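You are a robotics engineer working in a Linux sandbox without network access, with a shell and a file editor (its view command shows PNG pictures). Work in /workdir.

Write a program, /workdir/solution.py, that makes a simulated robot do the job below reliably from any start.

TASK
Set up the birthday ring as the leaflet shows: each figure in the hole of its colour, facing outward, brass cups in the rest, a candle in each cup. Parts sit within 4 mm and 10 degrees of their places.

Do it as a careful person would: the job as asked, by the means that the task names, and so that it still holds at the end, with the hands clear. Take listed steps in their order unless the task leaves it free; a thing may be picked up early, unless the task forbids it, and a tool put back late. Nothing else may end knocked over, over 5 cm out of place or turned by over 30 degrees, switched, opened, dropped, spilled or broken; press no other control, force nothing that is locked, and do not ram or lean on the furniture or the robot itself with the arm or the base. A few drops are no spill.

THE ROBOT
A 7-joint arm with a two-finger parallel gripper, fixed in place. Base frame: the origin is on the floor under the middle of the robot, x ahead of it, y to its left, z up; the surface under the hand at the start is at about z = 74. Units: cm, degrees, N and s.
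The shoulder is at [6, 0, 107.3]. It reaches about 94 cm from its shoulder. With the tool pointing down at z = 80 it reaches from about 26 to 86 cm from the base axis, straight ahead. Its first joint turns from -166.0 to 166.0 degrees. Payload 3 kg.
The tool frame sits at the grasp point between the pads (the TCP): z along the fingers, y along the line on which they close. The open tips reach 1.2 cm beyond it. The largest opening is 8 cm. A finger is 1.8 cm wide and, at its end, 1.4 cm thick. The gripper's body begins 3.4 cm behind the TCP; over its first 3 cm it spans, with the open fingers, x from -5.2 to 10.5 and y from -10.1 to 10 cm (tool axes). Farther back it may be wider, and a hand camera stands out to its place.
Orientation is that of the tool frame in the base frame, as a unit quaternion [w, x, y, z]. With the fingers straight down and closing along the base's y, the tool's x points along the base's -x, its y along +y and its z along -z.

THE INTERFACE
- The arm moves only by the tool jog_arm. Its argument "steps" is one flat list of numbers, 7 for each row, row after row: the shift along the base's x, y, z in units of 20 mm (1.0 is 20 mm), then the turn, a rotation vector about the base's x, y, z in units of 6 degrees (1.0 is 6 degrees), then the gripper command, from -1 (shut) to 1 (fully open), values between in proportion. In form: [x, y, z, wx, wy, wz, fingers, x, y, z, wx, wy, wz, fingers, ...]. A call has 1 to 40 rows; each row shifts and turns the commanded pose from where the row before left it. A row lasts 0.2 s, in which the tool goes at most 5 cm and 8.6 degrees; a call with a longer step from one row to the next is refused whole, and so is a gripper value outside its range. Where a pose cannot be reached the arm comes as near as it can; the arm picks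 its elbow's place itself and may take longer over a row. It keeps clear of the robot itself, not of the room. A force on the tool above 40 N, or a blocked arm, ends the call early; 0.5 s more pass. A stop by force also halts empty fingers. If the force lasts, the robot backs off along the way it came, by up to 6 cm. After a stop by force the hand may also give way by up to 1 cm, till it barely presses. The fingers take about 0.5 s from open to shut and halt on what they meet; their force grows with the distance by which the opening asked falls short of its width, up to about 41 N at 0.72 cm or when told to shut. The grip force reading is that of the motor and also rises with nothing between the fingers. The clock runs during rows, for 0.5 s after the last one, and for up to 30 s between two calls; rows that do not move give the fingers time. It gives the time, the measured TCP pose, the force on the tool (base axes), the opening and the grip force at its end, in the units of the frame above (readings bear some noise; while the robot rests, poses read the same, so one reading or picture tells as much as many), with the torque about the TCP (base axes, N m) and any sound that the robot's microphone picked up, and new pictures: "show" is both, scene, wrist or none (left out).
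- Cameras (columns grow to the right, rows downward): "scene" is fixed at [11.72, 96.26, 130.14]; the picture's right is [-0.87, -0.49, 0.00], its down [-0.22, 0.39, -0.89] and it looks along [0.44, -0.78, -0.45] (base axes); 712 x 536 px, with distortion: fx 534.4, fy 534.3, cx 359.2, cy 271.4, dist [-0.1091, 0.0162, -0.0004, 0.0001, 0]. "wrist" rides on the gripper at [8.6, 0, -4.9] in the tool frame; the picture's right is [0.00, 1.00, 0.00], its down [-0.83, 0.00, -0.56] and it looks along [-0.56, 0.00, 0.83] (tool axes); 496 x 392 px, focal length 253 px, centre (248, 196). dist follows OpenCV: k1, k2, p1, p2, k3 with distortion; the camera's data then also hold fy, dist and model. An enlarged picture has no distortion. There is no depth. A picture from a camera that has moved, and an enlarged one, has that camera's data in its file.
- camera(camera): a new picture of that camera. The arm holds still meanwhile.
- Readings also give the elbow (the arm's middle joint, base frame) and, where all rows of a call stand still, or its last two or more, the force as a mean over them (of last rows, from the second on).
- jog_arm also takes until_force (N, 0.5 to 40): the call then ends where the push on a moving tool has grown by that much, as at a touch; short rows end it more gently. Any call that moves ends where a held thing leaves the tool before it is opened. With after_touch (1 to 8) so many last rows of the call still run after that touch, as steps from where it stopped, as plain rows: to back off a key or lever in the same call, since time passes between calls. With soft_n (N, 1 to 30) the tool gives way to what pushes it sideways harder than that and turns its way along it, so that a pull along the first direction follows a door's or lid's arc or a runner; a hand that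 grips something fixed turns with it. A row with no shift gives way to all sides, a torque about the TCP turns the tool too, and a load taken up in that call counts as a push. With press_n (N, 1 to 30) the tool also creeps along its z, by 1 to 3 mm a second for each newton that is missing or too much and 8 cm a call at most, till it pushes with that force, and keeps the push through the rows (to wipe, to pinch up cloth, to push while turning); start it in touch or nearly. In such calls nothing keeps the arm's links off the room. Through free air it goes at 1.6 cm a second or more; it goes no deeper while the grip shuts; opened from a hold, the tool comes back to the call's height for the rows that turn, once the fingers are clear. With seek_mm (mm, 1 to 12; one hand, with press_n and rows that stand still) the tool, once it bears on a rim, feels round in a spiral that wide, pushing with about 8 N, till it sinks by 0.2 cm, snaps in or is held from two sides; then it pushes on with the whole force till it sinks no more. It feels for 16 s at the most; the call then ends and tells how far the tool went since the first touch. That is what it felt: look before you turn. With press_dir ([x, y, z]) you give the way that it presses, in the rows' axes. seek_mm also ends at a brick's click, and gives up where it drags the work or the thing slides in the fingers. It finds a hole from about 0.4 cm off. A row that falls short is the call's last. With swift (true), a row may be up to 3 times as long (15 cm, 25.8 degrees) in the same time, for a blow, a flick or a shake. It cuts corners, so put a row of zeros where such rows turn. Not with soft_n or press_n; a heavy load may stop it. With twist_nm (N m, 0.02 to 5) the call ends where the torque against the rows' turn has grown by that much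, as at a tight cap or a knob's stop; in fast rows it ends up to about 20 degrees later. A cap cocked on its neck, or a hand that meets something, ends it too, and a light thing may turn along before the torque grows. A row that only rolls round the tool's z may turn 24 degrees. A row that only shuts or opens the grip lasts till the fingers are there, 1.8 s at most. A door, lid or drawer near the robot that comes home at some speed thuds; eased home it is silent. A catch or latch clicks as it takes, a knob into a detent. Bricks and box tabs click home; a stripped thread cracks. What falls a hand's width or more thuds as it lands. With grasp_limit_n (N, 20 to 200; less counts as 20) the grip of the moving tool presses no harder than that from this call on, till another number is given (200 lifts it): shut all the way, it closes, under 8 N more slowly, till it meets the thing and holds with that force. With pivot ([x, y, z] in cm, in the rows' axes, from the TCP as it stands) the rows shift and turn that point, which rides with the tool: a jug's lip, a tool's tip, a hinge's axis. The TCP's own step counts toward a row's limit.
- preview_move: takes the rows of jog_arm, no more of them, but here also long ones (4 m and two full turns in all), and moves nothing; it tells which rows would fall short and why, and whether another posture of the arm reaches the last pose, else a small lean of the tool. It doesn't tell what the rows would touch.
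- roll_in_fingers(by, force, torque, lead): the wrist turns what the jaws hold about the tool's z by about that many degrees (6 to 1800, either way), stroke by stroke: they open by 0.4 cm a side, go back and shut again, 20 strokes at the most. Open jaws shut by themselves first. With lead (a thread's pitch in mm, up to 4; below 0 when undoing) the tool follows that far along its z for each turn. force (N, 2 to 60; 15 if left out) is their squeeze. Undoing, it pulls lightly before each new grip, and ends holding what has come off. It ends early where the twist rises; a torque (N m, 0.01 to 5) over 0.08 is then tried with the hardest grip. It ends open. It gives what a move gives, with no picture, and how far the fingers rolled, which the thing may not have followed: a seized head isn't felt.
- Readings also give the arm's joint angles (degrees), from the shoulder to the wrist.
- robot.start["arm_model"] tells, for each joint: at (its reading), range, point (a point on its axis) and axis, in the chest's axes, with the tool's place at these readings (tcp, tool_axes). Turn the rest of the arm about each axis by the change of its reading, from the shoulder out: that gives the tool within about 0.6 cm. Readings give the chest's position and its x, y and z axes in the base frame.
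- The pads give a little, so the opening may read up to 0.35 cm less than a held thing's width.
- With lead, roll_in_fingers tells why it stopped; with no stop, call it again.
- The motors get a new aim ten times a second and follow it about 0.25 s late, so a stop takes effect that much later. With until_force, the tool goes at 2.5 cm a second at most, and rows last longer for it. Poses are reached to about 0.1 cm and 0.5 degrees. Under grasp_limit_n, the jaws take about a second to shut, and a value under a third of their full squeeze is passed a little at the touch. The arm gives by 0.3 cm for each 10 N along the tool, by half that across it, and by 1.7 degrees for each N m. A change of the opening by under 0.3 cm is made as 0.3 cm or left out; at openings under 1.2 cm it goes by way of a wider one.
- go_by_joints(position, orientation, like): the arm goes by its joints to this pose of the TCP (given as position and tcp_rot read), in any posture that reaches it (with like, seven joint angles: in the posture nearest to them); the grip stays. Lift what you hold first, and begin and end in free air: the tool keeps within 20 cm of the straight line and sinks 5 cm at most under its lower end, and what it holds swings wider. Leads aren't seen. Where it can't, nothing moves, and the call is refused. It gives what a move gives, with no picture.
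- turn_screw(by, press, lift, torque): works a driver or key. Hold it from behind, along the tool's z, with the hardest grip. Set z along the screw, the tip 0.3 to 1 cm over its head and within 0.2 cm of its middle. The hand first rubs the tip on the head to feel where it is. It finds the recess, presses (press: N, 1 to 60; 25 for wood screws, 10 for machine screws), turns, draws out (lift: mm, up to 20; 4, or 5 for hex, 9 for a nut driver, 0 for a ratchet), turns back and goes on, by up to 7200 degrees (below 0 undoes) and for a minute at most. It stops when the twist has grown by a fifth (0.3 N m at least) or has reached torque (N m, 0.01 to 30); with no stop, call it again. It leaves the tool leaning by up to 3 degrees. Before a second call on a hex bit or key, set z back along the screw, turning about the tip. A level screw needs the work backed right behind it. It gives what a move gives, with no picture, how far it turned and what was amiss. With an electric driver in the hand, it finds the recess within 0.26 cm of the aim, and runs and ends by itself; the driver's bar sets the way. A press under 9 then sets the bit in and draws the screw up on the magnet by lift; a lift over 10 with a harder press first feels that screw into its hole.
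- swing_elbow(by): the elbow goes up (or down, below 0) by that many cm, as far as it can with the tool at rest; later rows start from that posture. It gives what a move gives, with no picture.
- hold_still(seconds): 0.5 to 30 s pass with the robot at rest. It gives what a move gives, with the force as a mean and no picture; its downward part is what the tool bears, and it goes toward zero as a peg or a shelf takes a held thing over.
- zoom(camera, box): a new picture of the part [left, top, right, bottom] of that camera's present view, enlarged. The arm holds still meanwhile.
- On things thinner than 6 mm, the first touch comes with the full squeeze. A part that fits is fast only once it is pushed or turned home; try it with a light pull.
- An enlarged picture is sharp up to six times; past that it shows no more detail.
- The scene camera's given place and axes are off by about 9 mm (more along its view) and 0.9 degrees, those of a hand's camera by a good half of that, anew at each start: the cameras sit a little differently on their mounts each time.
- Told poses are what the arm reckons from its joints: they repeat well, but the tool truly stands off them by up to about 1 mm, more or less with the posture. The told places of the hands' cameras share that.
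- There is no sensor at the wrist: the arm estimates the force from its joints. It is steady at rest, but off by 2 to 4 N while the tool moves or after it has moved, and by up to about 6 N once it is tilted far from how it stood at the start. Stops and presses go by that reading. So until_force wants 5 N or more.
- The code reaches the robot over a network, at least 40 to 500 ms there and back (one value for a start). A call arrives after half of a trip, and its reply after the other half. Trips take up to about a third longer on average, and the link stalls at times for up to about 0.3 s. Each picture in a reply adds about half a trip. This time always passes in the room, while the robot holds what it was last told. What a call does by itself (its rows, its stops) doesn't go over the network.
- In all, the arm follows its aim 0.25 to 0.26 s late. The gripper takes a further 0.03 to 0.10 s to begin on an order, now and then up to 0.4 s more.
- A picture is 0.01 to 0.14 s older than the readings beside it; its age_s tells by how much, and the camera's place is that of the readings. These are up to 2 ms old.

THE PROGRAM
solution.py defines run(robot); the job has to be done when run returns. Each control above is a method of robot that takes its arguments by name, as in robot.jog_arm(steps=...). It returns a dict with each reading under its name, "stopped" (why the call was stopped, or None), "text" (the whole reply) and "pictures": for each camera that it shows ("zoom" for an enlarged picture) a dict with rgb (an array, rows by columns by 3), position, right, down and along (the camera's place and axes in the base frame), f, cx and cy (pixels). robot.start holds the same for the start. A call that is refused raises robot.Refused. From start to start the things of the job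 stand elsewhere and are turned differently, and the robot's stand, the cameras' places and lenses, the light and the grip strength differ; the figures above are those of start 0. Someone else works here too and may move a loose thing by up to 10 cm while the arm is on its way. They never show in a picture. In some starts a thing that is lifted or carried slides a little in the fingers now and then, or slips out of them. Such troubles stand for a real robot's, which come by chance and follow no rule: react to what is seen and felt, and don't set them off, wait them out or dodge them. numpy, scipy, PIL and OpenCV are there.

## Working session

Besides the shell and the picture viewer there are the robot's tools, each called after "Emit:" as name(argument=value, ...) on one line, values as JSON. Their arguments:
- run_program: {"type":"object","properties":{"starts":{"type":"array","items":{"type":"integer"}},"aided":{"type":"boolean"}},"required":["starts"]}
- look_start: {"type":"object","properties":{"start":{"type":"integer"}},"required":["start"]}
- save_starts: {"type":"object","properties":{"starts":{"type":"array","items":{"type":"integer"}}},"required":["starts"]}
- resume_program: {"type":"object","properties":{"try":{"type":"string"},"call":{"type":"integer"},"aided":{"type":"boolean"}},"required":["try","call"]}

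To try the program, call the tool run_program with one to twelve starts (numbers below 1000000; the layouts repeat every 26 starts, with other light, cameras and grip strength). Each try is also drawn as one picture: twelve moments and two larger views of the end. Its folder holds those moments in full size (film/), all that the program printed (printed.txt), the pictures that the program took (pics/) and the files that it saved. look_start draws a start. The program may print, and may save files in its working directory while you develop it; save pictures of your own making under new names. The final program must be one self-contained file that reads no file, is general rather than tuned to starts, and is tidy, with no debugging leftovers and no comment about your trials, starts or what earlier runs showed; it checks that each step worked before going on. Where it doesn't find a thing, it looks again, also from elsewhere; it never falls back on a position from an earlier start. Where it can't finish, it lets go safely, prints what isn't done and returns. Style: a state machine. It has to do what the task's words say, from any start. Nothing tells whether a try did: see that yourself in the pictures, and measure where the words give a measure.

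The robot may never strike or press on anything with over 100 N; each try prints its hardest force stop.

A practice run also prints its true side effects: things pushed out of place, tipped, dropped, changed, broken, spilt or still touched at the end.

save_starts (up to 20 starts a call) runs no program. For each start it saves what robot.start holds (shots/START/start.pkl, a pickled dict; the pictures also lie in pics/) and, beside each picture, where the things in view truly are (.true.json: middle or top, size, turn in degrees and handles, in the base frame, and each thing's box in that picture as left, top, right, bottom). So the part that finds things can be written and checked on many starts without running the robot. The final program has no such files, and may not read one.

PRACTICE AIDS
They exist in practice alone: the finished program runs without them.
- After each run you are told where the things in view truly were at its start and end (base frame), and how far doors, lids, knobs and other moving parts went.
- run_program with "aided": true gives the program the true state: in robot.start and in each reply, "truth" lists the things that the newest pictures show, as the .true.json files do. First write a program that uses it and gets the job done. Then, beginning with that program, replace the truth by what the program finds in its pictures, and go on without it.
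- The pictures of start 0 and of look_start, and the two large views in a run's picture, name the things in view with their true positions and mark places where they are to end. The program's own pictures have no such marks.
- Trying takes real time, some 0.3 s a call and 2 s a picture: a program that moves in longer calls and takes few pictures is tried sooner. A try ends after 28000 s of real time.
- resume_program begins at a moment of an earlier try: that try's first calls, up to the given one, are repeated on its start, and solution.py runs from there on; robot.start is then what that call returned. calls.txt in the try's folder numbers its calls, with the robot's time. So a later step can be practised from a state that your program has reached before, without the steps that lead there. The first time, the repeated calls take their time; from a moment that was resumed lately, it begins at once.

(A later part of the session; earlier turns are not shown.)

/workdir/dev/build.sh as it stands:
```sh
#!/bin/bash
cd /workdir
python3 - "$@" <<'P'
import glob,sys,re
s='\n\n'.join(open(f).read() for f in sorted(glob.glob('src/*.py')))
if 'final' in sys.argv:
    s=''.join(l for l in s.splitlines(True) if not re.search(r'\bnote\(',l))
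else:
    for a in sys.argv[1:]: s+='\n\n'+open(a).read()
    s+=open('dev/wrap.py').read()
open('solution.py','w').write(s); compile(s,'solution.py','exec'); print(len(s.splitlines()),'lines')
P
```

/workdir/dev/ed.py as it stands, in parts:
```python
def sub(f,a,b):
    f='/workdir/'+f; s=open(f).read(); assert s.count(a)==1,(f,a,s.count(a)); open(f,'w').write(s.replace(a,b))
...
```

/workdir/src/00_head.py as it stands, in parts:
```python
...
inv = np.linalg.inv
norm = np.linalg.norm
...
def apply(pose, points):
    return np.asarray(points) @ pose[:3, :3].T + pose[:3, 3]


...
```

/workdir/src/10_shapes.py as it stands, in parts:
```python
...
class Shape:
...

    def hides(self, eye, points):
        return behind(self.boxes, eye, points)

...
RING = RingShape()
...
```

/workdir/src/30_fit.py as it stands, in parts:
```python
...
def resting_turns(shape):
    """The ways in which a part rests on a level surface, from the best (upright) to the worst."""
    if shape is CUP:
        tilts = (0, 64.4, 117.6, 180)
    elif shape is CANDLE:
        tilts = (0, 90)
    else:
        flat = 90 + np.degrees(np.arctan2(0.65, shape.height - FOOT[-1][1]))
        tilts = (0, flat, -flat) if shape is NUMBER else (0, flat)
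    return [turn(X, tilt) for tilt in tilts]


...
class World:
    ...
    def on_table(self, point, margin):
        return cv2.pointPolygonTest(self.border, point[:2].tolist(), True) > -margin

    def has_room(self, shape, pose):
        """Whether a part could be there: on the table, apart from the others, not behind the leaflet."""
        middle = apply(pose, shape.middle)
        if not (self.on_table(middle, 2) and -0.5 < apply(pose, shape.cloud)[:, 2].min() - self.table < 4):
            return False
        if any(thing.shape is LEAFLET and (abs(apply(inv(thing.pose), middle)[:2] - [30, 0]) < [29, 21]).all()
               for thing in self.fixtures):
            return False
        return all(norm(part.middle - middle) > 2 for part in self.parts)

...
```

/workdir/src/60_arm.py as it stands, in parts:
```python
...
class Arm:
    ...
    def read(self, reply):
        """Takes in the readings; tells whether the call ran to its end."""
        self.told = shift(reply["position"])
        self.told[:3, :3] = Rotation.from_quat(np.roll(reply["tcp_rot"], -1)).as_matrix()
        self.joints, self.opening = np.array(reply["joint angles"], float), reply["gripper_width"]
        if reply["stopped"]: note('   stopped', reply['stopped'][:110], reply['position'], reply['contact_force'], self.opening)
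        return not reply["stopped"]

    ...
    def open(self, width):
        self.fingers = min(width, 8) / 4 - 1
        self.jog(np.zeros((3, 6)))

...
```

```bash
cd /workdir && cat src/40_kin.py src/50_plan.py
```

```text
# ---------------------------------------------------------------------------------- kinematics

class Kinematics:
    """The arm with its elbow up and its wrist bent one way, for many poses at once."""

    MOVING = [0, 1, 3, 4, 5, 6]

    def __init__(self, start):
        model = start["arm_model"]
        chest = frame(start["chest axes"], start["chest position"])
        self.rest = np.array(model["at"])
        self.points = apply(chest, model["point"])
        self.axes = unit(np.array(model["axis"]) @ chest[:3, :3].T)
        self.tool = chest @ frame(model["tool_axes"], model["tcp"])
        self.shoulder = self.points[0]
        self.low, self.high = (np.array(model["range"]) + [4, -4]).T
        self.low[3], self.low[5] = 31, 8  # short of a straight elbow and a straight wrist

    def forward(self, joints):
        """Tool poses, and each joint's point and axis, for rows of joint angles."""
        angles = np.radians(joints - self.rest)[..., None, None]
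        pose = np.tile(np.eye(4), (len(joints), 1, 1))
        step = pose.copy()
        points, axes = np.empty((2, len(joints), 7, 3))
        for i, (point, axis) in enumerate(zip(self.points, self.axes)):
            points[:, i] = pose[:, :3, :3] @ point + pose[:, :3, 3]
            axes[:, i] = pose[:, :3, :3] @ axis
            cross = np.cross(np.eye(3), axis)
            step[:, :3, :3] = (np.eye(3) + np.sin(angles[:, i]) * cross
                               + (1 - np.cos(angles[:, i])) * (cross @ cross))
            step[:, :3, 3] = point - step[:, :3, :3] @ point
            pose = pose @ step
        return pose @ self.tool, points, axes

    def solve(self, targets, near=None):
        """Joint angles for tool poses and which of them are reached; near continues a posture."""
        targets = np.asarray(targets)
        low, high = self.low.copy(), self.high.copy()
        low[6], high[6] = -np.inf, np.inf
        if near is None:
            joints = np.tile([0.0, 30, 0, 100, 0, 60, 0], (len(targets), 1))
            joints[:, 0] = heading(targets[:, :3, 3] - 20 * targets[:, :3, 2] - self.shoulder)
            spin = np.arctan2(-targets[:, 1, 0] - targets[:, 0, 1], targets[:, 1, 1] - targets[:, 0, 0])
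            joints[:, 6] = joints[:, 0] - np.degrees(spin)
        else:
            joints = np.array(np.broadcast_to(near, (len(targets), 7)))
        busy = np.arange(len(targets))
        for _ in range(25):
            poses, points, axes = self.forward(joints[busy])
            spin = Rotation.from_matrix(targets[busy, :3, :3] @ poses[:, :3, :3].swapaxes(1, 2))
            error = np.hstack([targets[busy, :3, 3] - poses[:, :3, 3], 20 * spin.as_rotvec()])
            slopes = np.dstack([np.cross(axes, poses[:, None, :3, 3] - points), 20 * axes])[:, self.MOVING]
            step = np.linalg.solve(slopes @ slopes.swapaxes(1, 2) + 0.3 * np.eye(6), slopes @ error[..., None])
            step = np.degrees(step[..., 0])
            joints[np.ix_(busy, self.MOVING)] += step / np.maximum(1, abs(step).max(1, keepdims=True) / 25)
            joints = np.clip(joints, low, high)
            busy = busy[norm(error, axis=1) > 0.03]
            if not len(busy):
                break
        middle = (self.low[6] + self.high[6]) / 2
        if near is None:
            joints[:, 6] = middle + wrapped(joints[:, 6] - middle)
        reached = abs(joints[:, 6] - middle) < self.high[6] - middle
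        reached[busy] = False
        return joints, reached
# ---------------------------------------------------------------------------------- planning

def box_skins(boxes, step):
    """Points on the surfaces of boxes."""
    grids = [grid(*[span(a, b, step) for a, b in zip(*box)]) for box in boxes]
    return np.vstack([points[((points == points[0]) | (points == points[-1])).any(1)] for points in grids])


def placed(poses, points):
    """The points as each of the poses places them."""
    poses = np.float32(poses)
    return np.float32(points) @ poses[:, :3, :3].swapaxes(1, 2) + poses[:, None, :3, 3]


PALM = [(-2, -10.4, -5), (2, 10.4, -3.4)]
HAND = np.vstack([
    box_skins([PALM, [(-2.6, -10.4, -7), (2.6, 10.4, -5)], [(-5.2, -1.5, -8.6), (-3.2, 1.5, -5)]], 1.2),
    box_skins([[(-3.2, -10.4, -10.3), (3.2, 10.4, -7)], [(-4.4, -4.4, -17), (4.4, 8.8, -10.3)],
               [(3, -1.3, -10.3), (9, 1.3, -6.5)]], 1.8),
    apply(CAMERA_IN_TOOL, box_skins([[(-1.5, -1.3, -2.6), (1.5, 1.3, 0.05)]], 1.0))])
PAD_MIDDLE = shift(0.3 * Z)
FACE_GRIPS = {  # where the pads may lie on a figure's faces, as (x, z)
    STAR: [(0, 4.6), (-1.3, 4.9), (1.3, 4.9)], TREE: [(0, 5.2), (-0.9, 5.4), (0.9, 5.4)],
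    HEART: [(0, 4.8), (-1.6, 5.3), (1.6, 5.3)], TOADSTOOL: [(0, 5.0), (-1.5, 4.9), (1.5, 4.9)],
    NUMBER: [(0, 5.6), (-1.6, 4.5), (0.8, 6.5)]}

# Both poses give the tool in the part's frame: entry before the fingers shut, pose after it.
Grasp = collections.namedtuple("Grasp", "entry pose width opening cost")


@functools.lru_cache(None)
def chords(shape):
    """Lines across a figure at whose ends the pads would not slide off: slope, middle, length and cost."""
    rims = [np.array(points) for points in (shape.outline, mirrored(FOOT))]
    border = np.vstack([along_edges(rim, np.roll(rim, -1, 0), 0.04)[0] for rim in rims]) - [0, 5]
    offsets, found = span(-3.5, 3.5, 0.1), []
    for slope in range(0, 180, 10):
        axes = direction(np.array([slope, slope + 90]))[:, :2]
        along, across = axes @ border.T
        wide, narrow = (np.array([np.where(abs(across - offsets[:, None]) < half, side * along, empty).max(1)
                                  for side in (1, -1)]) for half, empty in ((1.1, -10), (0.15, -20)))
        steepness = (wide - narrow).max(0)
        best = (steepness + 0.01 * abs(offsets - 0.3)).argmin()
        if steepness[best] < 0.4 and 2 < wide[:, best].sum() < 7.1:
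            x, z = np.array([(wide[0, best] - wide[1, best]) / 2, offsets[best]]) @ axes + [0, 5]
            cost = 2.5 + 5 * steepness[best] + np.hypot(x, z - 4.8) if slope else 1.5
            found.append((slope, [x, 0, z], wide[:, best].sum(), cost))
    return found


def grip_sites(shape, tilt):
    """Frames on a part with y along the closing line; each with a width, a cost and possible twists."""
    if shape is CUP:
        return [(shift((1.9 + 0.9 * abs(direction(tilt)).sum()) * Z), 1.8, 0, [0]), (shift(1.65 * Z), 3.29, 4, [0])]
    if shape is CANDLE:
        return [(shift(z * Z), 1.2, abs(z - 6.7) / 2, [0]) for z in (6.7, 8, 4.5, 2.6, 0.9)]
    sites = [(shift([x, 0, z]), 1.19, 2 * abs(x), [0, -15, 15, -30, 30] if 30 <= tilt <= 55 else [0])
             for x, z in FACE_GRIPS[shape]]
    sites += [(shift(z * Z) @ turn(Z, 90), width, 6, [0]) for z, width in ((0.1, 1.67), (1.2, 2.49))]  # peg, collar
    for slope, middle, length, cost in chords(shape):
        if slope == 0 or 35 <= abs(tilt) <= 140:
            levelling = 7 * np.sign(tilt) * direction(slope)[1]  # a lying figure slopes down to its top
            sites.append((shift(middle) @ turn(Y, -slope) @ turn(Z, 90 + levelling), length, cost, [0]))
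    return sites + [(site @ turn(Z, 180), *rest) for site, *rest in sites if shape is NUMBER]


@functools.lru_cache(None)
def grasps(shape):
    """The ways to hold a part; the hand tilts about the line on which the fingers close."""
    found = []
    for tilt in (*range(-180, -60, 10), *range(-60, 100, 5), *range(100, 180, 10)):
        asides = (0, 0.3, 0.55, 0.75) if 25 <= abs(tilt) <= 155 else (0,)
        for (site, width, cost, twists), aside in itertools.product(grip_sites(shape, tilt), asides):
            hand = shift(np.sign(tilt) * aside * X) @ turn(Y, tilt) @ FINGERS_DOWN @ inv(PAD_MIDDLE)
            cloud = apply(inv(site @ hand), shape.cloud)[:, None]
            solid = np.vstack([finger_boxes(width + 0.2), [PALM + 0.5 * Z]])
            if not ((cloud > solid[:, 0]) & (cloud < solid[:, 1])).all(2).any():
                ways = [(twist, 2.6, abs(twist) / 8) for twist in twists[:1 if aside else None]] + [(0, 1.2, 2)]
                found += [Grasp(site @ turn(Z, twist) @ hand, site @ hand, width, min(8, round(2 * (width + play)) / 2),
                                cost + aside + extra) for twist, play, extra in ways]
    return found


def symmetries(shape):
    return np.array([turn(Z, yaw) for yaw in range(0, 360, 15 if shape.round else 360 if shape is NUMBER else 180)])


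def raised(poses, height):
    return shift(height * Z) @ poses


class Planner:
    """Judges poses and paths of the hand against a height map of the things on the table."""

    CELL, SIDE = 0.25, 640

    def __init__(self, arm, world, *left_out):
        self.arm, self.world = arm, world
        self.corner = np.float32(world.ring.middle[:2] - self.CELL * self.SIDE / 2)
        heights = np.full((self.SIDE, self.SIDE), world.table, np.float32)
        for thing in world.besides(*left_out):
            cloud = thing.cloud
            np.maximum.at(heights, self.cells(cloud), cloud[:, 2] + 0.5 * (thing.shape in (*PARTS, LEAFLET)))
        self.maps = {gap: cv2.dilate(heights, disc(gap / self.CELL)) for gap in (0.25, 0.5, 1, 2, 6)}

    def cells(self, points):
        index = np.clip((points[..., :2] - self.corner) / self.CELL, 0, self.SIDE - 1).astype(np.int32)
        return index[..., 0], index[..., 1]

    def headroom(self, points, gap):
        """How high each set of points is over all that lies within a gap to its side."""
        return (points[..., 2] - self.maps[gap][self.cells(points)]).min(-1)

    def arm_headroom(self, joints):
        tools, points, axes = self.arm.kinematics.forward(joints)
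        wrist, side = points[:, 5], 7 * axes[:, 5]
        balls = [tools[:, :3, 3] - 21 * tools[:, :3, 2], wrist + side, wrist - side, (2 * wrist + points[:, 3]) / 3]
        return self.headroom(np.stack(balls, 1), 6) - 6

    def costs(self, tools, opening):
        """How awkward it is to come straight down to each tool pose; inf where it cannot be done."""
        costs = np.full(len(tools), np.inf)
        tilt, roll = 180 - lean(tools), abs(tools[:, 2, 1])
        index = np.flatnonzero((tilt < 86) & (roll < 0.6))
        fingers = placed(tools[index], box_skins(finger_boxes(opening), 0.6))
        free = self.headroom(fingers, 0.25) > 0.12
        index, fingers = index[free], fingers[free]
        if not len(index):
            return costs
        hand = placed(tools[index], HAND)
        joints, reached = self.arm.kinematics.solve(tools[index])
        above, reached_above = self.arm.kinematics.solve(raised(tools[index], 12), joints)
        possible = (reached & reached_above & (abs(above - joints).max(1) < 50) & (above[:, 3] < 164)
                    & (self.headroom(hand, 0.5) > 0.5) & (self.arm_headroom(joints) > 0.5))
        cost = tilt[index] / 25 + 6 * roll[index] + abs(joints - self.arm.joints)[:, [4, 6]].sum(1) / 300
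        cost += sum(fine * (self.headroom(fingers, gap) < 0.12) for gap, fine in ((0.5, 2), (1, 0.7), (2, 0.2)))
        cost += sum(fine * (self.headroom(hand, gap) < room) for gap, room, fine in ((1, 0.8, 2.5), (2, 1.3, 0.6)))
        eyes, tips = placed(tools[index], [CAMERA_IN_TOOL[:3, 3], 1.5 * Z]).swapaxes(0, 1)
        cost += 2.5 * (self.headroom(np.linspace(eyes + 3 * Z, tips, 16, axis=1)[:, :-2], 0.5) < 0)
        cost += np.maximum(0, 48 - joints[:, 3]) / 6 + np.maximum(0, 22 - np.minimum(joints, above)[:, 5]) / 5
        costs[index] = np.where(possible, cost, np.inf)
        return costs

    def easiest(self, poses, tools, holds):
        """For each grasp, the lowest cost among these poses of the part, and that pose."""
        costs = np.empty((len(holds), len(poses)))
        openings = np.array([hold.opening for hold in holds])
        for opening in set(openings):
            batch = poses @ np.array(tools)[openings == opening, None]
            costs[openings == opening] = self.costs(batch.reshape(-1, 4, 4), opening).reshape(len(batch), -1)
        return costs.min(1), poses[costs.argmin(1)]

    def rests(self, part):
        """Sets of poses in which a part could be put down on the bare table, the best first."""
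        spots = self.world.spots + self.world.table * Z
        spots = spots[self.headroom(spots[:, None] + 2 * circle(6), 6) > -0.1]
        bother = abs(norm((spots - self.arm.kinematics.shoulder)[:, :2], axis=1) - 58) + norm(spots - part.middle, axis=1) / 3
        for thing in self.world.besides(part):
            bother += np.maximum(0, 14 + thing.shape.radius / 2 - norm(spots - thing.middle, axis=1))
        for orientation in resting_turns(part.shape) + [shift(-part.pose[:3, 3]) @ part.pose]:
            stance = settled(part.shape, orientation, 0)
            rolls = [np.eye(4)] if abs(stance[2, 2]) > 0.999 else symmetries(part.shape)[::6 if part.shape.round else 1]
            for spot in spots[bother.argsort()[:10]]:
                poses = np.array([shift(spot) @ turn(Z, yaw) @ stance for yaw in range(0, 360, 20)])
                if 5 < lean(stance) < 175:  # only so that it can be stood up from there
                    hand = turn(Z, heading(-stance[:3, 2])) @ shift(1.8 * Z) @ turn(Y, -22) @ FINGERS_DOWN
                    poses = poses[self.costs(poses @ inv(stance) @ hand, 7) < 3]
                if len(poses):
                    yield (poses[:, None] @ rolls).reshape(-1, 4, 4)

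    def delivery(self, goals, holds, costs=0):
        """The cheapest way to one of a part's goal poses: its whole cost, the grasp's number and the goal."""
        more, poses = self.easiest(goals, [hold.pose for hold in holds], holds)
        best = (costs + more).argmin()
        return (costs + more)[best], best, poses[best]

    def to_seat(self, part, seat, holds, costs=0):
        return self.delivery(seat @ symmetries(part.shape), holds, costs)

    def to_rest(self, part, holds, costs=0):
        options = (self.delivery(goals, holds, costs) for goals in self.rests(part))
        options = itertools.islice((option for option in options if np.isfinite(option[0])), 3)
        return min(options, key=lambda option: option[0] + lean(option[2]), default=(np.inf, 0, None))

    def pick(self, part, seat, tried):
        """How to take a part, avoiding tool poses tried before, or None if there is no way.

        Gives the grasp, the part's pose as the grasp counts it, and whether it leads to the seat.
        """
        every = grasps(part.shape)
        own = np.array([hold.cost for hold in every])
        costs, poses = self.easiest(part.pose @ symmetries(part.shape), [hold.entry for hold in every], every)
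        index = np.flatnonzero(np.isfinite(costs))
        if not len(index):
            return None
        holds, poses, costs = [every[i] for i in index], poses[index], (costs + own)[index]
        for tool in tried:
            costs += 2 * (abs(poses @ [hold.entry for hold in holds] - tool) < [0.2, 0.2, 0.2, 0.8]).all((1, 2))
        cost, best, detour = np.inf, 0, 0
        if seat is not None:
            cost, best, _ = self.to_seat(part, seat, holds, costs)
            if cost > costs.min() + 3:
                detour = 4 + self.to_seat(part, seat, every, own)[0]
        direct = cost <= costs.min() + max(3, detour)
        if not direct:
            rest_cost, rest_best, _ = self.to_rest(part, holds, costs)
            direct = cost <= rest_cost + detour
            cost, best = (cost, best) if direct else (rest_cost, rest_best)
        return (holds[best], poses[best], direct) if np.isfinite(cost) else None

    def route(self, target, load):
        """The lowest clear way to a tool pose: how far to rise first, and the joints to swing to."""
        arm, solve = self.arm, self.arm.kinematics.solve
        joints, reached = solve([target])
        points = np.vstack([HAND, box_skins(finger_boxes(arm.opening), 1), load])
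        for level in np.arange(min(arm.pose[2, 3], target[2, 3]), self.world.table + 50, 1.5) if reached[0] else ():
            rise = max(0, level - arm.pose[2, 3])
            first = solve([raised(arm.pose, rise)], arm.joints)[0][0] if rise else arm.joints
            last, reached = solve([raised(target, max(0, level - target[2, 3]))], joints)
            path = np.linspace(first, last[0], int(abs(last - first).max()) + 2)
            if (reached[0] and self.arm_headroom(path).min() > 2
                    and self.headroom(placed(arm.kinematics.forward(path)[0], points), 2).min() > 2.2):
                return rise, last[0]
        raise Trouble("there is no clear way")
```

```bash
cd /workdir && cat src/60_arm.py src/70_job.py
```

```text
# ---------------------------------------------------------------------------------- the arm

def aimed(target, distance, yaw, pitch):
    """The tool pose from which the camera looks at a target; at a pitch of 35 it looks straight down."""
    camera = turn(Z, yaw) @ turn(Y, pitch) @ FINGERS_DOWN @ CAMERA_IN_TOOL
    camera[:3, 3] = target - distance * camera[:3, 2]
    return camera @ inv(CAMERA_IN_TOOL)


class Arm:
    """The robot's controls, in terms of poses."""

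    LEG = np.array([55, 40, 40, 50, 60, 50, 150])  # the most that a joint turns in one call

    def __init__(self, robot):
        self.robot, self.kinematics = robot, Kinematics(robot.start)
        self.mount, self.gains, self.bias = np.eye(4), np.ones(3), np.eye(4)
        self.fingers = 1.0
        self.read(robot.start)
        self.lens = View(robot.start["pictures"]["wrist"], self.mount, self.gains, self.opening)

    def read(self, reply):
        """Takes in the readings; tells whether the call ran to its end."""
        self.told = shift(reply["position"])
        self.told[:3, :3] = Rotation.from_quat(np.roll(reply["tcp_rot"], -1)).as_matrix()
        self.joints, self.opening = np.array(reply["joint angles"], float), reply["gripper_width"]
        if reply["stopped"]: note('   stopped', reply['stopped'][:110], reply['position'], reply['contact_force'], self.opening)
        return not reply["stopped"]

    @property
    def pose(self):
        return self.told @ self.bias

    @property
    def gripping(self):
        return self.fingers == -1 and self.opening > 0.5

    def jog(self, rows, **options):
        steps = [float(value) for row in rows for value in (*row / [2, 2, 2, 6, 6, 6], self.fingers)]
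        return self.read(self.robot.jog_arm(steps=steps, **options))

    def rows(self, target, origin, pace):
        """Equal rows from one pose to another, of at most pace cm."""
        change = difference(target, origin)
        count = int(np.clip(np.ceil(max(norm(change[:3]) / pace, norm(change[3:]) / 5)), 1, 30))
        return [change / count] * count

    def move(self, target, pace=1.5, **options):
        """Goes straight to a pose, through what should be free air."""
        if not self.jog(self.rows(target, self.pose, pace) + [np.zeros(6)], **options):
            raise Trouble("a move was stopped")
        if norm(difference(target, self.pose)[:3]) > 0.6:
            raise Trouble("a move fell short")

    def descend(self, target, pace):
        """Gets right over a pose, then sinks to it or till it meets something; returns the height left."""
        over = raised(target, self.pose[2, 3] - target[2, 3] - 0.2)
        self.jog(self.rows(over, self.pose, pace)[:8] + self.rows(target, over, pace), until_force=6)
        return self.pose[2, 3] - target[2, 3]

    def feel_for_hole(self):
        self.jog(np.zeros((3, 6)), press_n=8, seek_mm=4, press_dir=[0, 0, -1])

    def swing(self, joints):
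        """Goes to a posture, with all joints turning evenly."""
        legs = np.linspace(self.joints, joints, int((abs(joints - self.joints) / self.LEG).max()) + 2)[1:]
        for posture, pose in zip(legs, self.kinematics.forward(legs)[0]):
            orientation = np.roll(Rotation.from_matrix(pose[:3, :3]).as_quat(), 1)
            if not self.read(self.robot.go_by_joints(
                    position=pose[:3, 3].tolist(), orientation=orientation.tolist(), like=posture.tolist())):
                raise Trouble("a swing was stopped")

    def open(self, width):
        self.fingers = min(width, 8) / 4 - 1
        self.jog(np.zeros((3, 6)))

    def shut(self, force):
        self.fingers = -1
        self.jog(np.zeros((6, 6)), grasp_limit_n=force)

    def look(self, points=None):
        """A view enlarged to these points, or else of all that the fingers leave free."""
        lens = self.lens
        lens.pose = self.pose @ CAMERA_IN_TOOL @ self.mount
        shares = [[0.13, 0], [0.87, 0.74]] if points is None else np.clip(lens.project(points) / lens.size, 0, 1)
        low, high = np.min(shares, 0), np.max(shares, 0)
        half = np.clip(0.5 * (high - low).max(), 0.1, 0.5)
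        middle = np.clip((low + high) / 2, half, 1 - half)
        box = np.round([(middle - half) * lens.size, (middle + half) * lens.size]).astype(int)
        reply = self.robot.zoom(camera="wrist", box=box.ravel().tolist())
        view = View(reply["pictures"]["zoom"], self.mount, self.gains, self.opening)
        self.bias = inv(self.told) @ view.tool
        return view
# ---------------------------------------------------------------------------------- the job

TABLE = 74  # roughly, until the ring has been measured
ATTEMPTS = 8


def around(*clouds, margin):
    """Points that enclose the clouds with a margin."""
    return (np.vstack(clouds)[::5, None] + margin * np.vstack([np.eye(3), -np.eye(3)])).reshape(-1, 3)


class Job:
    """The state machine. Each state is a method that returns the next one; Trouble leads to recover."""

    def __init__(self, robot):
        self.robot, self.arm, self.world = robot, Arm(robot), None
        self.focus = None  # where to look first for what is missing
        self.step = self.part = self.grasp = self.goal = None
        self.direct = False  # whether the goal is the part's seat, rather than a rest on the table
        self.counts, self.tried_grips = collections.Counter(), []

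    def run(self):
        state = self.find_ring
        while state:
            note('--', state.__name__, self.step and (self.step[0].name, self.step[1]))
            try:
                state = state()
            except (Trouble, self.robot.Refused) as trouble:
                print(f"{state.__name__}: {trouble}")
                note('TROUBLE', trouble)
                state = self.recover if self.count("troubles") < 14 else self.finish

    # ---- helpers

    def count(self, what):
        self.counts[what] += 1
        return self.counts[what]

    def bearing(self, point):
        return heading(point - self.arm.kinematics.shoulder)

    def on_table(self, distance, bearing):
        return self.arm.kinematics.shoulder * [1, 1, 0] + distance * direction(bearing) + TABLE * Z

    def open_steps(self):
        return self.world.open_steps() if self.world else STEPS

    def travel(self, target):
        """Rises, swings over everything on the table and sinks to a tool pose."""
        arm = self.arm
        held = self.part if arm.gripping else None
        load = apply(inv(self.grasp.pose), held.shape.cloud[::3]) if held else np.empty((0, 3))
        world = self.world or World(shift(self.on_table(66, 0) + RING.THICKNESS * Z))
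        rise, joints = Planner(arm, world, held).route(target, load)
        if rise > 0.3:
            arm.move(raised(arm.pose, rise))
        arm.swing(joints)
        if arm.pose[2, 3] - target[2, 3] > 0.3:
            arm.move(target, until_force=12)

    def tour(self, tools):
        """Views from those of the tool poses that the arm can get to."""
        views = []
        for tool in itertools.compress(tools, self.arm.kinematics.solve(tools)[1]):
            try:
                self.travel(tool)
            except self.robot.Refused:
                continue
            views.append(self.arm.look())
        return views

    def circle_round(self, point, distance):
        """Views of a point from three sides."""
        tools = []
        for side in (-70, 0, 70):
            options = [aimed(point, distance, self.bearing(point) + side * share, pitch)
                       for share, pitch in ((1, 20), (0.7, 10), (0.5, 0), (0.35, -10))]
            tools += list(itertools.compress(options, self.arm.kinematics.solve(options)[1]))[:1]
        return self.tour(tools)

    def seat(self):
        return self.world.seat(*self.step)

    def measure_hold(self, view):
        """Updates the grasp from a view of the part in the fingers."""
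        shape, pivot = self.part.shape, view.tool @ PAD_MIDDLE
        guess = view.tool @ inv(self.grasp.pose)
        pose = fit(shape, guess, [view], (), [0.15, 0.1, 0.1, 2, 3, 2], 0.3, pivot)
        score = np.nan_to_num(support(shape, pose, [view], ()))
        for slide, angle in itertools.product((0, 0.8, -0.6, 1.6), (0, -15, 15, -35, 35)):
            if score > 0.8:
                break
            start = raised(pivot @ turn(Y, angle) @ inv(pivot) @ guess, -slide)
            other = fit(shape, start, [view], (), [1, 0.1, 1, 4, 20, 4], 0.8, pivot)
            other_score = support(shape, other, [view], ())
            if other_score > score + 0.04:
                pose, score = other, other_score
        note('hold', score, difference(inv(pivot) @ pose, inv(pivot) @ guess))
        if score < 0.45:
            raise Trouble(f"the {shape.name} cannot be made out in the fingers")
        self.part.pose, self.grasp = pose, self.grasp._replace(pose=inv(pose) @ view.tool)

    def forget_part(self):
        self.focus = self.part.middle * [1, 1, 0] + self.world.table * Z
        self.world.parts.remove(self.part)
        self.part = None

    # ---- states

    def find_ring(self):
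        if self.count("find ring") > 3:
            return self.finish
        first = self.bearing(self.arm.pose[:3, 3])
        for distance, bearing in itertools.product((68, 50, 85), (0, 35, -35, 70, -70, 105, -105)):
            for view in self.tour([aimed(self.on_table(distance, first + bearing), 46, first + bearing, 5)]):
                ring = spot_ring([view], TABLE + RING.THICKNESS)
                if ring is not None:
                    self.focus = ring[:3, 3]
                    return self.calibrate
        raise Trouble("the ring is not in sight")

    def calibrate(self):
        bearing, distance = self.bearing(self.focus), 30 + 3 * self.counts["find ring"]
        sides = ((0, -20), (-55, -5), (-85, 20), (0, 30), (85, 20), (55, -5))
        views = self.tour([aimed(self.focus + 4 * direction(bearing + yaw), distance, bearing + yaw, pitch)
                           for yaw, pitch in sides])
        self.arm.mount, ring = calibrate(views, self.focus[2])
        self.arm.gains, self.world = colour_gains(views, ring), World(ring)
        return self.survey

    def survey(self):
        """Looks over the whole table, from other places each time."""
        again = self.count("survey") - 1
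        bearing = self.bearing(self.world.ring.middle) + (0, 7, -7)[again % 3]
        spread, pitch = (1, 0) if again % 2 == 0 else (1.3, 10)
        sights = [(80, angle, 44, 0) for angle in span(45 * spread, -45 * spread, 18)]
        sights += [(54 - pitch, angle, 40, 10) for angle in span(-48 * spread, 48 * spread, 24)]
        views = self.tour([aimed(self.on_table(reach, bearing + angle), distance, bearing + angle, tilt + pitch)
                           for reach, angle, distance, tilt in sights])
        self.world.chart(views)
        self.world.update(views)
        return self.choose

    def look_around(self):
        self.world.update(self.circle_round(self.focus, 36))
        return self.survey if self.step and self.world.missing(self.step[0]) else self.choose

    def choose(self):
        """Picks the next step and a part for it."""
        world = self.world
        steps = [(shape, hole) for shape, hole in self.open_steps()
                 if self.counts[shape, hole] < ATTEMPTS and (shape is not CANDLE or world.filled(CUP, hole))]
        if not steps:
            return self.review
        self.step, self.part = steps[0], None
        self.count(self.step)
        loose = [part for part in world.parts if part.shape is self.step[0] and part.hole is None]
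        if not loose:
            return self.survey
        self.part = min(loose, key=lambda part: (self.counts[part] // 3, norm(part.middle - world.ring.middle)))
        self.count(self.part)
        return self.plan

    def plan(self):
        """Finds a grasp on the part or, if other loose parts are in the way, on the nearest of them."""
        arm, world, seat = self.arm, self.world, self.seat()
        loose = [part for part in world.parts if part.hole is None]
        for _ in range(3):
            part = self.part
            if part.shape.round and 1 < lean(part.pose) < 179:  # rolled so that its x axis is level
                part.pose = part.pose @ turn(Z, heading(part.pose[2]) - 90)
            plan = Planner(arm, world, part).pick(part, seat, self.tried_grips)
            if plan:
                self.grasp, part.pose, self.direct = plan
                note('plan', part.shape.name, part.middle, lean(part.pose), np.array(self.grasp[2:]), 'tilt', 180 - lean(part.pose @ self.grasp.pose), 180 - lean(self.grasp.pose), self.direct)
                return self.approach
            plan = Planner(arm, world, *loose).pick(part, seat, ())
            if not plan:
                break
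            palm = apply(plan[1] @ plan[0].entry, -7 * Z)
            self.part, seat = min((other for other in loose if other is not part),
                                  key=lambda other: norm(other.middle - palm)), None
        raise Trouble(f"the hand cannot get at the {self.part.shape.name}")

    def approach(self):
        """Brings the open fingers over the part and measures it from there."""
        arm, part = self.arm, self.part
        tool = part.pose @ self.grasp.entry
        over = raised(tool, part.cloud[:, 2].max() + 2.8 - tool[2, 3])
        self.travel(raised(over, 1.5))
        arm.open(self.grasp.opening)
        arm.move(over, until_force=12)
        view, others = arm.look(around(part.cloud, margin=1.5)), self.world.besides(part)
        pose = fit(part.shape, part.pose, [view], others)
        score = support(part.shape, pose, [view], others)
        note('pre', score, difference(pose, part.pose))
        if np.isnan(score) and self.count(("hidden", self.step)) > 1:  # it has just been seen from elsewhere
            return self.grip
        if not score > 0.6:
            self.tried_grips.append(tool)
            raise Trouble(f"the {part.shape.name} is not seen where it was")
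        if part.shape is CUP:
            pose = right_way_round(pose, [view], others)
        change, part.pose = difference(pose @ self.grasp.entry, tool), pose
        return self.grip if norm(change[:3]) < 0.7 and norm(change[3:]) < 8 else self.choose

    def grip(self):
        arm, part = self.arm, self.part
        tool = part.pose @ self.grasp.entry
        self.tried_grips.append(tool)
        if arm.descend(tool, 0.45) > 0.4:
            raise Trouble(f"the hand met something on its way to the {part.shape.name}")
        note('at grip', difference(arm.pose, tool))
        hold = inv(arm.pose) @ tool @ inv(self.grasp.pose)
        arm.shut(20 if part.shape is CANDLE else 35)
        note('width', arm.opening, self.grasp.width)
        if not -0.5 < arm.opening - self.grasp.width < 0.3:
            arm.open(self.grasp.opening)
            raise Trouble(f"the fingers did not close squarely on the {part.shape.name}")
        hold[1, 3] = inv(self.grasp.pose)[1, 3]
        self.grasp = self.grasp._replace(pose=inv(hold), opening=self.grasp.width + 1.4)
        self.counts["carry"] = 0
        arm.move(raised(arm.pose, 3), 0.6)
        return self.carry

    def carry(self):
        """Takes the part over its seat or, where it cannot go in like this, over a rest on the table."""
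        arm, part = self.arm, self.part
        if self.count("carry") > 7:
            return self.let_go
        part.pose = arm.pose @ inv(self.grasp.pose)
        planner = Planner(arm, self.world, part)
        cost, _, self.goal = planner.to_seat(part, self.seat(), [self.grasp])
        self.direct = self.direct and np.isfinite(cost) and self.counts["carry"] < 5
        if not self.direct:
            cost, _, self.goal = planner.to_rest(part, [self.grasp])
        if np.isinf(cost):
            return self.let_go
        note('goal', self.direct, self.goal[:3, 3], lean(self.goal), 180 - lean(self.goal @ self.grasp.pose))
        self.travel(raised(self.goal, 4.5) @ self.grasp.pose)
        return self.align

    def align(self):
        """Measures the part in the fingers and the ring, then again from just over the goal."""
        arm, world, part = self.arm, self.world, self.part
        on_ring = inv(world.ring.pose) @ self.goal
        wide = [arm.look()] if self.direct else []
        for attempt in range(4):
            part.pose = arm.pose @ inv(self.grasp.pose)
            view = arm.look(around(part.cloud, apply(self.goal, PEG * Z + circle(20)), margin=1))
            self.measure_hold(view)
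            if self.direct:
                if not world.track_ring(wide + [view] * (attempt > 0)):
                    raise Trouble("the ring is not where it was")
                self.goal = world.ring.pose @ on_ring
            over = raised(self.goal, 0.7 + PEG * self.direct)
            change = difference(over, part.pose)
            note('align', change)
            if norm(change[3:]) > 8:
                return self.carry
            if norm(change[:3]) < 0.3 and norm(change[3:]) < 1.5:
                break
            arm.move(over @ self.grasp.pose, 0.5, until_force=8)
        return self.insert if self.direct else self.put_down

    def insert(self):
        arm = self.arm
        tool = self.goal @ self.grasp.pose
        left = arm.descend(raised(tool, -0.4), 0.25)
        note('insert', left - 0.4, difference(arm.pose, tool))
        if left > 0.7 and arm.gripping:
            arm.feel_for_hole()
            note('seek', difference(arm.pose, tool))
        if not arm.gripping:
            raise Trouble(f"the {self.part.shape.name} left the fingers")
        if abs(arm.pose[2, 3] - tool[2, 3] + 0.15) < 0.45:
            return self.release
        arm.move(raised(arm.pose, 3), 0.6)
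        return self.carry

    def put_down(self):
        if self.arm.descend(raised(self.goal, -0.08) @ self.grasp.pose, 0.15) > 0.45:
            raise Trouble(f"the {self.part.shape.name} did not get down to the table")
        return self.release

    def release(self):
        arm, part = self.arm, self.part
        arm.open(self.grasp.opening)
        part.pose = self.goal
        arm.move(raised(arm.pose, part.cloud[:, 2].max() + 3.5 - arm.pose[2, 3]), 0.8)
        return self.check

    def check(self):
        """Makes sure that the part stands where it was let go."""
        world, part = self.world, self.part
        view, others = self.arm.look(around(part.cloud, margin=2.5)), world.besides(part)
        if self.direct:
            world.track_ring([view])
        part.pose = fit(part.shape, part.pose, [view], others, *((SEATED, 0.2) if self.direct else (RESTING, 0.6)))
        score = support(part.shape, part.pose, [view], others)
        note('check', score, np.array(misfit(part.shape, part.pose, self.seat())))
        if not score > 0.6:
            raise Trouble(f"the {part.shape.name} is not seen where it was let go")
        world.take_stock()
        if self.direct and part.hole is None:
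            raise Trouble(f"the {part.shape.name} does not sit well")
        self.part = None
        return self.choose

    def review(self):
        """Looks at the whole ring, and takes up again what has come undone."""
        before, self.step, self.part = self.open_steps(), None, None
        if self.count("review") > 3:
            return self.finish
        self.world.update(self.circle_round(self.world.ring.middle, 36))
        return self.finish if self.open_steps() == before else self.choose

    def let_go(self):
        """Lowers the part till it touches and opens the fingers."""
        arm = self.arm
        arm.descend(raised(arm.pose, self.world.table - arm.pose[2, 3]), 0.4)
        arm.open(arm.opening + 1.4)
        return self.recover

    def recover(self):
        """Backs off and finds out how things stand."""
        arm = self.arm
        if self.world is None:
            return self.find_ring
        self.focus = self.world.ring.middle
        if arm.fingers == -1 and self.part:
            self.part.pose = arm.pose @ inv(self.grasp.pose)
        arm.jog(arm.rows(raised(arm.pose, max(0, self.world.table + 16 - arm.pose[2, 3])), arm.pose, 0.8))
        if arm.gripping:
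            return self.carry
        if self.part:
            self.forget_part()
        arm.open(8)
        return self.look_around

    def finish(self):
        """Leaves the hand empty and clear, and tells what is not done."""
        arm = self.arm
        with contextlib.suppress(self.robot.Refused):
            if arm.gripping:
                self.let_go()
            arm.jog(arm.rows(raised(arm.pose, max(0, TABLE + 28 - arm.pose[2, 3])), arm.pose, 1.5))
        undone = [f"{shape.name} at hole {hole + 1}" for shape, hole in self.open_steps()]
        print("Not done: " + ", ".join(undone) if undone else "The ring is set up.")


def run(robot):
    Job(robot).run()
```

```bash
cd /workdir && cat dev/wrap.py dev/ed.py dev/n.sh dev/pics.py dev/common.py dev/t_surv.py; ls; ls tries 2>/dev/null | tail -20
```

```text
# ==== development wrapper ====
import pickle as _pk, time as _tm, builtins as _bi
_run = run
class _Proxy:
    def __init__(s, r):
        s._r = r; s.Refused = r.Refused; s.start = r.start; s._f = open('log.pkl', 'wb'); _pk.dump(('start', {}, r.start), s._f); s._n = 0
    def __getattr__(s, name):
        def call(**kw):
            try:
                out = getattr(s._r, name)(**kw)
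            except s._r.Refused as e:
                _pk.dump((name, kw, str(e)), s._f); s._f.flush(); note('REFUSED', name, e); raise
            s._n += 1
            _pk.dump((name, kw, out), s._f); s._f.flush()
            return out
        return call
_px = None
def note(*a):
    with np.printoptions(precision=2, suppress=True, linewidth=200), open('notes.txt', 'a') as f:
        _bi.print('[%d]' % (_px._n if _px else 0), *[round(float(x), 2) if isinstance(x, (float, np.floating)) else x for x in a], file=f)
def run(robot):
    global _px
    _px = _Proxy(robot); t = _tm.time()
    try:
        _run(_px)
    finally:
        note('real', _tm.time() - t, 'cpu', _tm.process_time())
def sub(f,a,b):
    f='/workdir/'+f; s=open(f).read(); assert s.count(a)==1,(f,a,s.count(a)); open(f,'w').write(s.replace(a,b))
def between(f,a,b,new):
    f='/workdir/'+f; s=open(f).read(); i=s.index(a); j=s.index(b,i) if b else len(s); open(f,'w').write(s[:i]+new+s[j:])
#!/bin/bash
# compact notes of a run
grep -v -e '\] -- ' -e '\] spot' -e 'passed' /workdir/runs/$1/notes.txt | sed -e 's/  */ /g' -e 's/\[ /[/g' -e 's/ \]/]/g' -e 's/stopped stopped in row/STOP/' -e 's/the force on the tool changed by as much as was asked[^[]*/force /' -e 's/it sank and bears again[^[]*/sank /' | cut -c1-170
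import sys; exec(open('dev/common.py').read())
ims=[]
for a in sys.argv[3:]:
    run,ns=a.split(':'); L=[l for l in load(run) if not isinstance(l[2],str)]
    for n in ns.split(','):
        im=np.ascontiguousarray(L[zooms(L,0,int(n))[-1]][2]['pictures']['zoom']['rgb'][...,::-1]); cv2.putText(im,n,(5,30),0,1,(255,255,255),2); ims.append(im)
mont(ims,'tmp/a.png',int(sys.argv[1]),int(sys.argv[2]))
import sys,pickle,json,glob,time,os; sys.path.insert(0,'dev')
from mont import mont
def note(*a): pass
for _f in sorted(glob.glob('src/*.py')): exec(compile(open(_f).read(),_f,'exec'))
np.set_printoptions(suppress=True,precision=2,linewidth=200)
def load(run):
    f=open(glob.glob('runs/'+run)[0]+'/log.pkl','rb'); out=[]
    while True:
        try: out.append(pickle.load(f))
        except EOFError: return out
def truths(L):
    out=[]
    for l in L:
        if isinstance(l[2],dict):
            for t in l[2].get('truth',[]):
                if not any(o['name']==t['name'] and norm(np.subtract(o['centre'],t['centre']))<1 for o in out): out.append(t)
    return out
def overlay(v,things,k=1):
    im=cv2.resize(v.rgb[...,::-1],None,fx=k,fy=k,interpolation=cv2.INTER_CUBIC)
    for s,A in things:
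        a,b=s.contour(apply(inv(A),v.eye))
        for u in v.project(apply(A,a)):
            if abs(u).max()<3000: cv2.circle(im,tuple(np.round(((u+.5)*k-.5)*8).astype(int)),7,(255,255,0),-1,16,3)
    return im
import re
def calib(run):
    """mount, gains, ring of a run, and the log indexed by call number"""
    L=[l for l in load(run) if not isinstance(l[2],str)]
    txt=open(glob.glob('runs/'+run)[0]+'/notes.txt').read()
    a=int(re.findall(r'\[(\d+)\] -- calibrate',txt)[-1]); b=int(re.findall(r'\[(\d+)\] calibration',txt)[-1])
    vs=[View(l[2]['pictures']['zoom'],np.eye(4),np.ones(3),8) for l in L[a+1:b+1] if l[0]=='zoom']
    m,ring=calibrate(vs,76.06); g=colour_gains(vs,ring)
    def view(n):
        w=[l[2]['gripper_width'] for l in L[:n] if 'gripper_width' in l[2]][-1]
        return View(L[n][2]['pictures']['zoom'],m,g,w)
    return L,view,ring
def zooms(L,a,b): return [i for i in range(a,min(b+1,len(L))) if L[i][0]=='zoom']
def crop(v,p,r=3,size=160,things=()):
    c=v.project(np.array(p,float)); s=size/(2*r*v.focal/v.depth(np.array(p,float)))
    im=cv2.warpAffine(np.ascontiguousarray(v.rgb[...,::-1]),np.c_[np.eye(2)*s,size/2-c*s],(size,size),flags=cv2.INTER_CUBIC)
    for sh,A in things:
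        for u in v.project(v.outline(sh,A,())[0]): cv2.circle(im,tuple(np.round(((u-c)*s+size/2)*8).astype(int)),7,(255,255,0),-1,16,3)
    return im
exec(open('dev/common.py').read())
for run in sys.argv[1:]:
    SC={}; PS=[(0,)]
    def note(*a):
        if a[0]=='found': SC[len(SC)]=(a[2],a[-1])
        if a[0]=='  passed': PS.append((round(float(a[2]),2),a[1],str(a[3]),round(a[4])))
    L,view,ring=calib(run); txt=open(f'runs/{run}/notes.txt').read()
    a=int(re.findall(r'\[(\d+)\] -- survey',txt)[0]); b=int(re.findall(r'\[(\d+)\] -- choose',txt)[0])
    vs=[view(i) for i in zooms(L,a+1,b)]; T=truths(L[:b]); t0=time.time()
    w=World(ring); w.chart(vs); w.update(vs); print(run,len(w.parts),'%.0fs'%(time.time()-t0),'z%.2f'%ring[2,3],'false',max(PS),end=' | ')
    for i,p in enumerate(w.parts):
        e=min([norm(t['centre']-p.middle) for t in T] or [0]); print(p.shape.name[:2],'%.2f%s'%(SC[i][0],'o'*SC[i][1]),'%.1f'%e if T else '','L%.0f'%lean(p.pose) if lean(p.pose)>2 else '',end=';')
    print()
dev
pics
runs
shots
solution.py
src
start0
tmp
```

```bash
cd /workdir && cat > tmp/e.py <<'E'
exec(open('dev/ed.py').read())
sub('src/60_arm.py','''        lens = self.lens
''','''        self.read(self.robot.hold_still(seconds=0.5))
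        lens = self.lens
''')
sub('src/30_fit.py','tilts = (0, 64.4, 117.6, 180)','tilts = (0, 64.4, 117.6)')
sub('src/30_fit.py','''        """Whether a part could be there: on the table, apart from the others, not behind the leaflet."""
        middle = apply(pose, shape.middle)
        if not (self.on_table(middle, 2) and -0.5 < apply(pose, shape.cloud)[:, 2].min() - self.table < 4):
            return False
''','''        """Whether a part could be there: on the table, not inside another thing, not behind the leaflet."""
        middle, cloud = apply(pose, shape.middle), apply(pose, shape.cloud)
        if not (self.on_table(middle, 2) and -0.5 < cloud[:, 2].min() - self.table < 4):
            return False
        if RING.holds(apply(inv(self.ring.pose), cloud)).mean() > 0.1:
            return False
''')
sub('src/10_shapes.py','''    def hides(self, eye, points):
        crossing''','''    def holds(self, points):
        """Which points are inside the wood."""
        radii = norm(points[:, :2], axis=1)
        to_hole = norm(points[:, None, :2] - self.HOLES[:, :2], axis=2).min(1)
        return (points[:, 2] < -0.15) & (radii > self.INNER) & (radii < self.OUTER) & (to_hole > 1.1)

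    def hides(self, eye, points):
        crossing''')
E
python3 tmp/e.py && sed -i 's/a,b=s.contour(apply(inv(A),v.eye))/a,b=s.contour(apply(inv(A),v.eye),True)/' dev/common.py && dev/build.sh && python3 dev/t_surv.py 010_start3 010_start24 010_start23
```

```text
1579 lines
010_start3 13 12s z76.03 false (0,) | st 0.96 0.1 ;tr 0.97 0.1 ;he 0.96 0.1 ;to 0.98 0.2 ;nu 0.94 0.0 ;ca 1.00 0.2 ;ca 0.97 0.2 ;ca 0.96 0.2 ;ca 0.93 0.2 ;cu 0.89 0.2 ;cu 0.87 0.1 ;cu 0.80 0.1 ;cu 0.80 0.1 ;
010_start24 13 14s z76.05 false (0,) | st 0.94 0.1 ;tr 0.90 0.2 L96;he 0.97 0.1 ;to 0.95 0.2 ;nu 0.95 0.2 ;ca 0.99 0.2 ;ca 0.98 0.2 ;ca 0.97 0.2 ;ca 0.95 0.2 ;cu 0.90 0.2 L65;cu 0.89 0.2 ;cu 0.84 0.2 ;cu 0.82 0.2 ;
010_start23 13 23s z76.17 false (0.69, 'candle', '[71.06 -7.19 79.08]', 0) | st 0.83 0.1 ;tr 0.74 0.2 ;he 1.00 0.1 ;to 0.99 0.2 ;nu 0.88 0.1 ;ca 0.92 0.1 ;ca 0.89 0.2 ;ca 0.86 0.1 ;cu 0.84 0.1 ;cu 0.79 0.3 ;cu 0.77 0.2 ;cu 0.74 0.1 ;ca 0.71o 0.4 L179;
```

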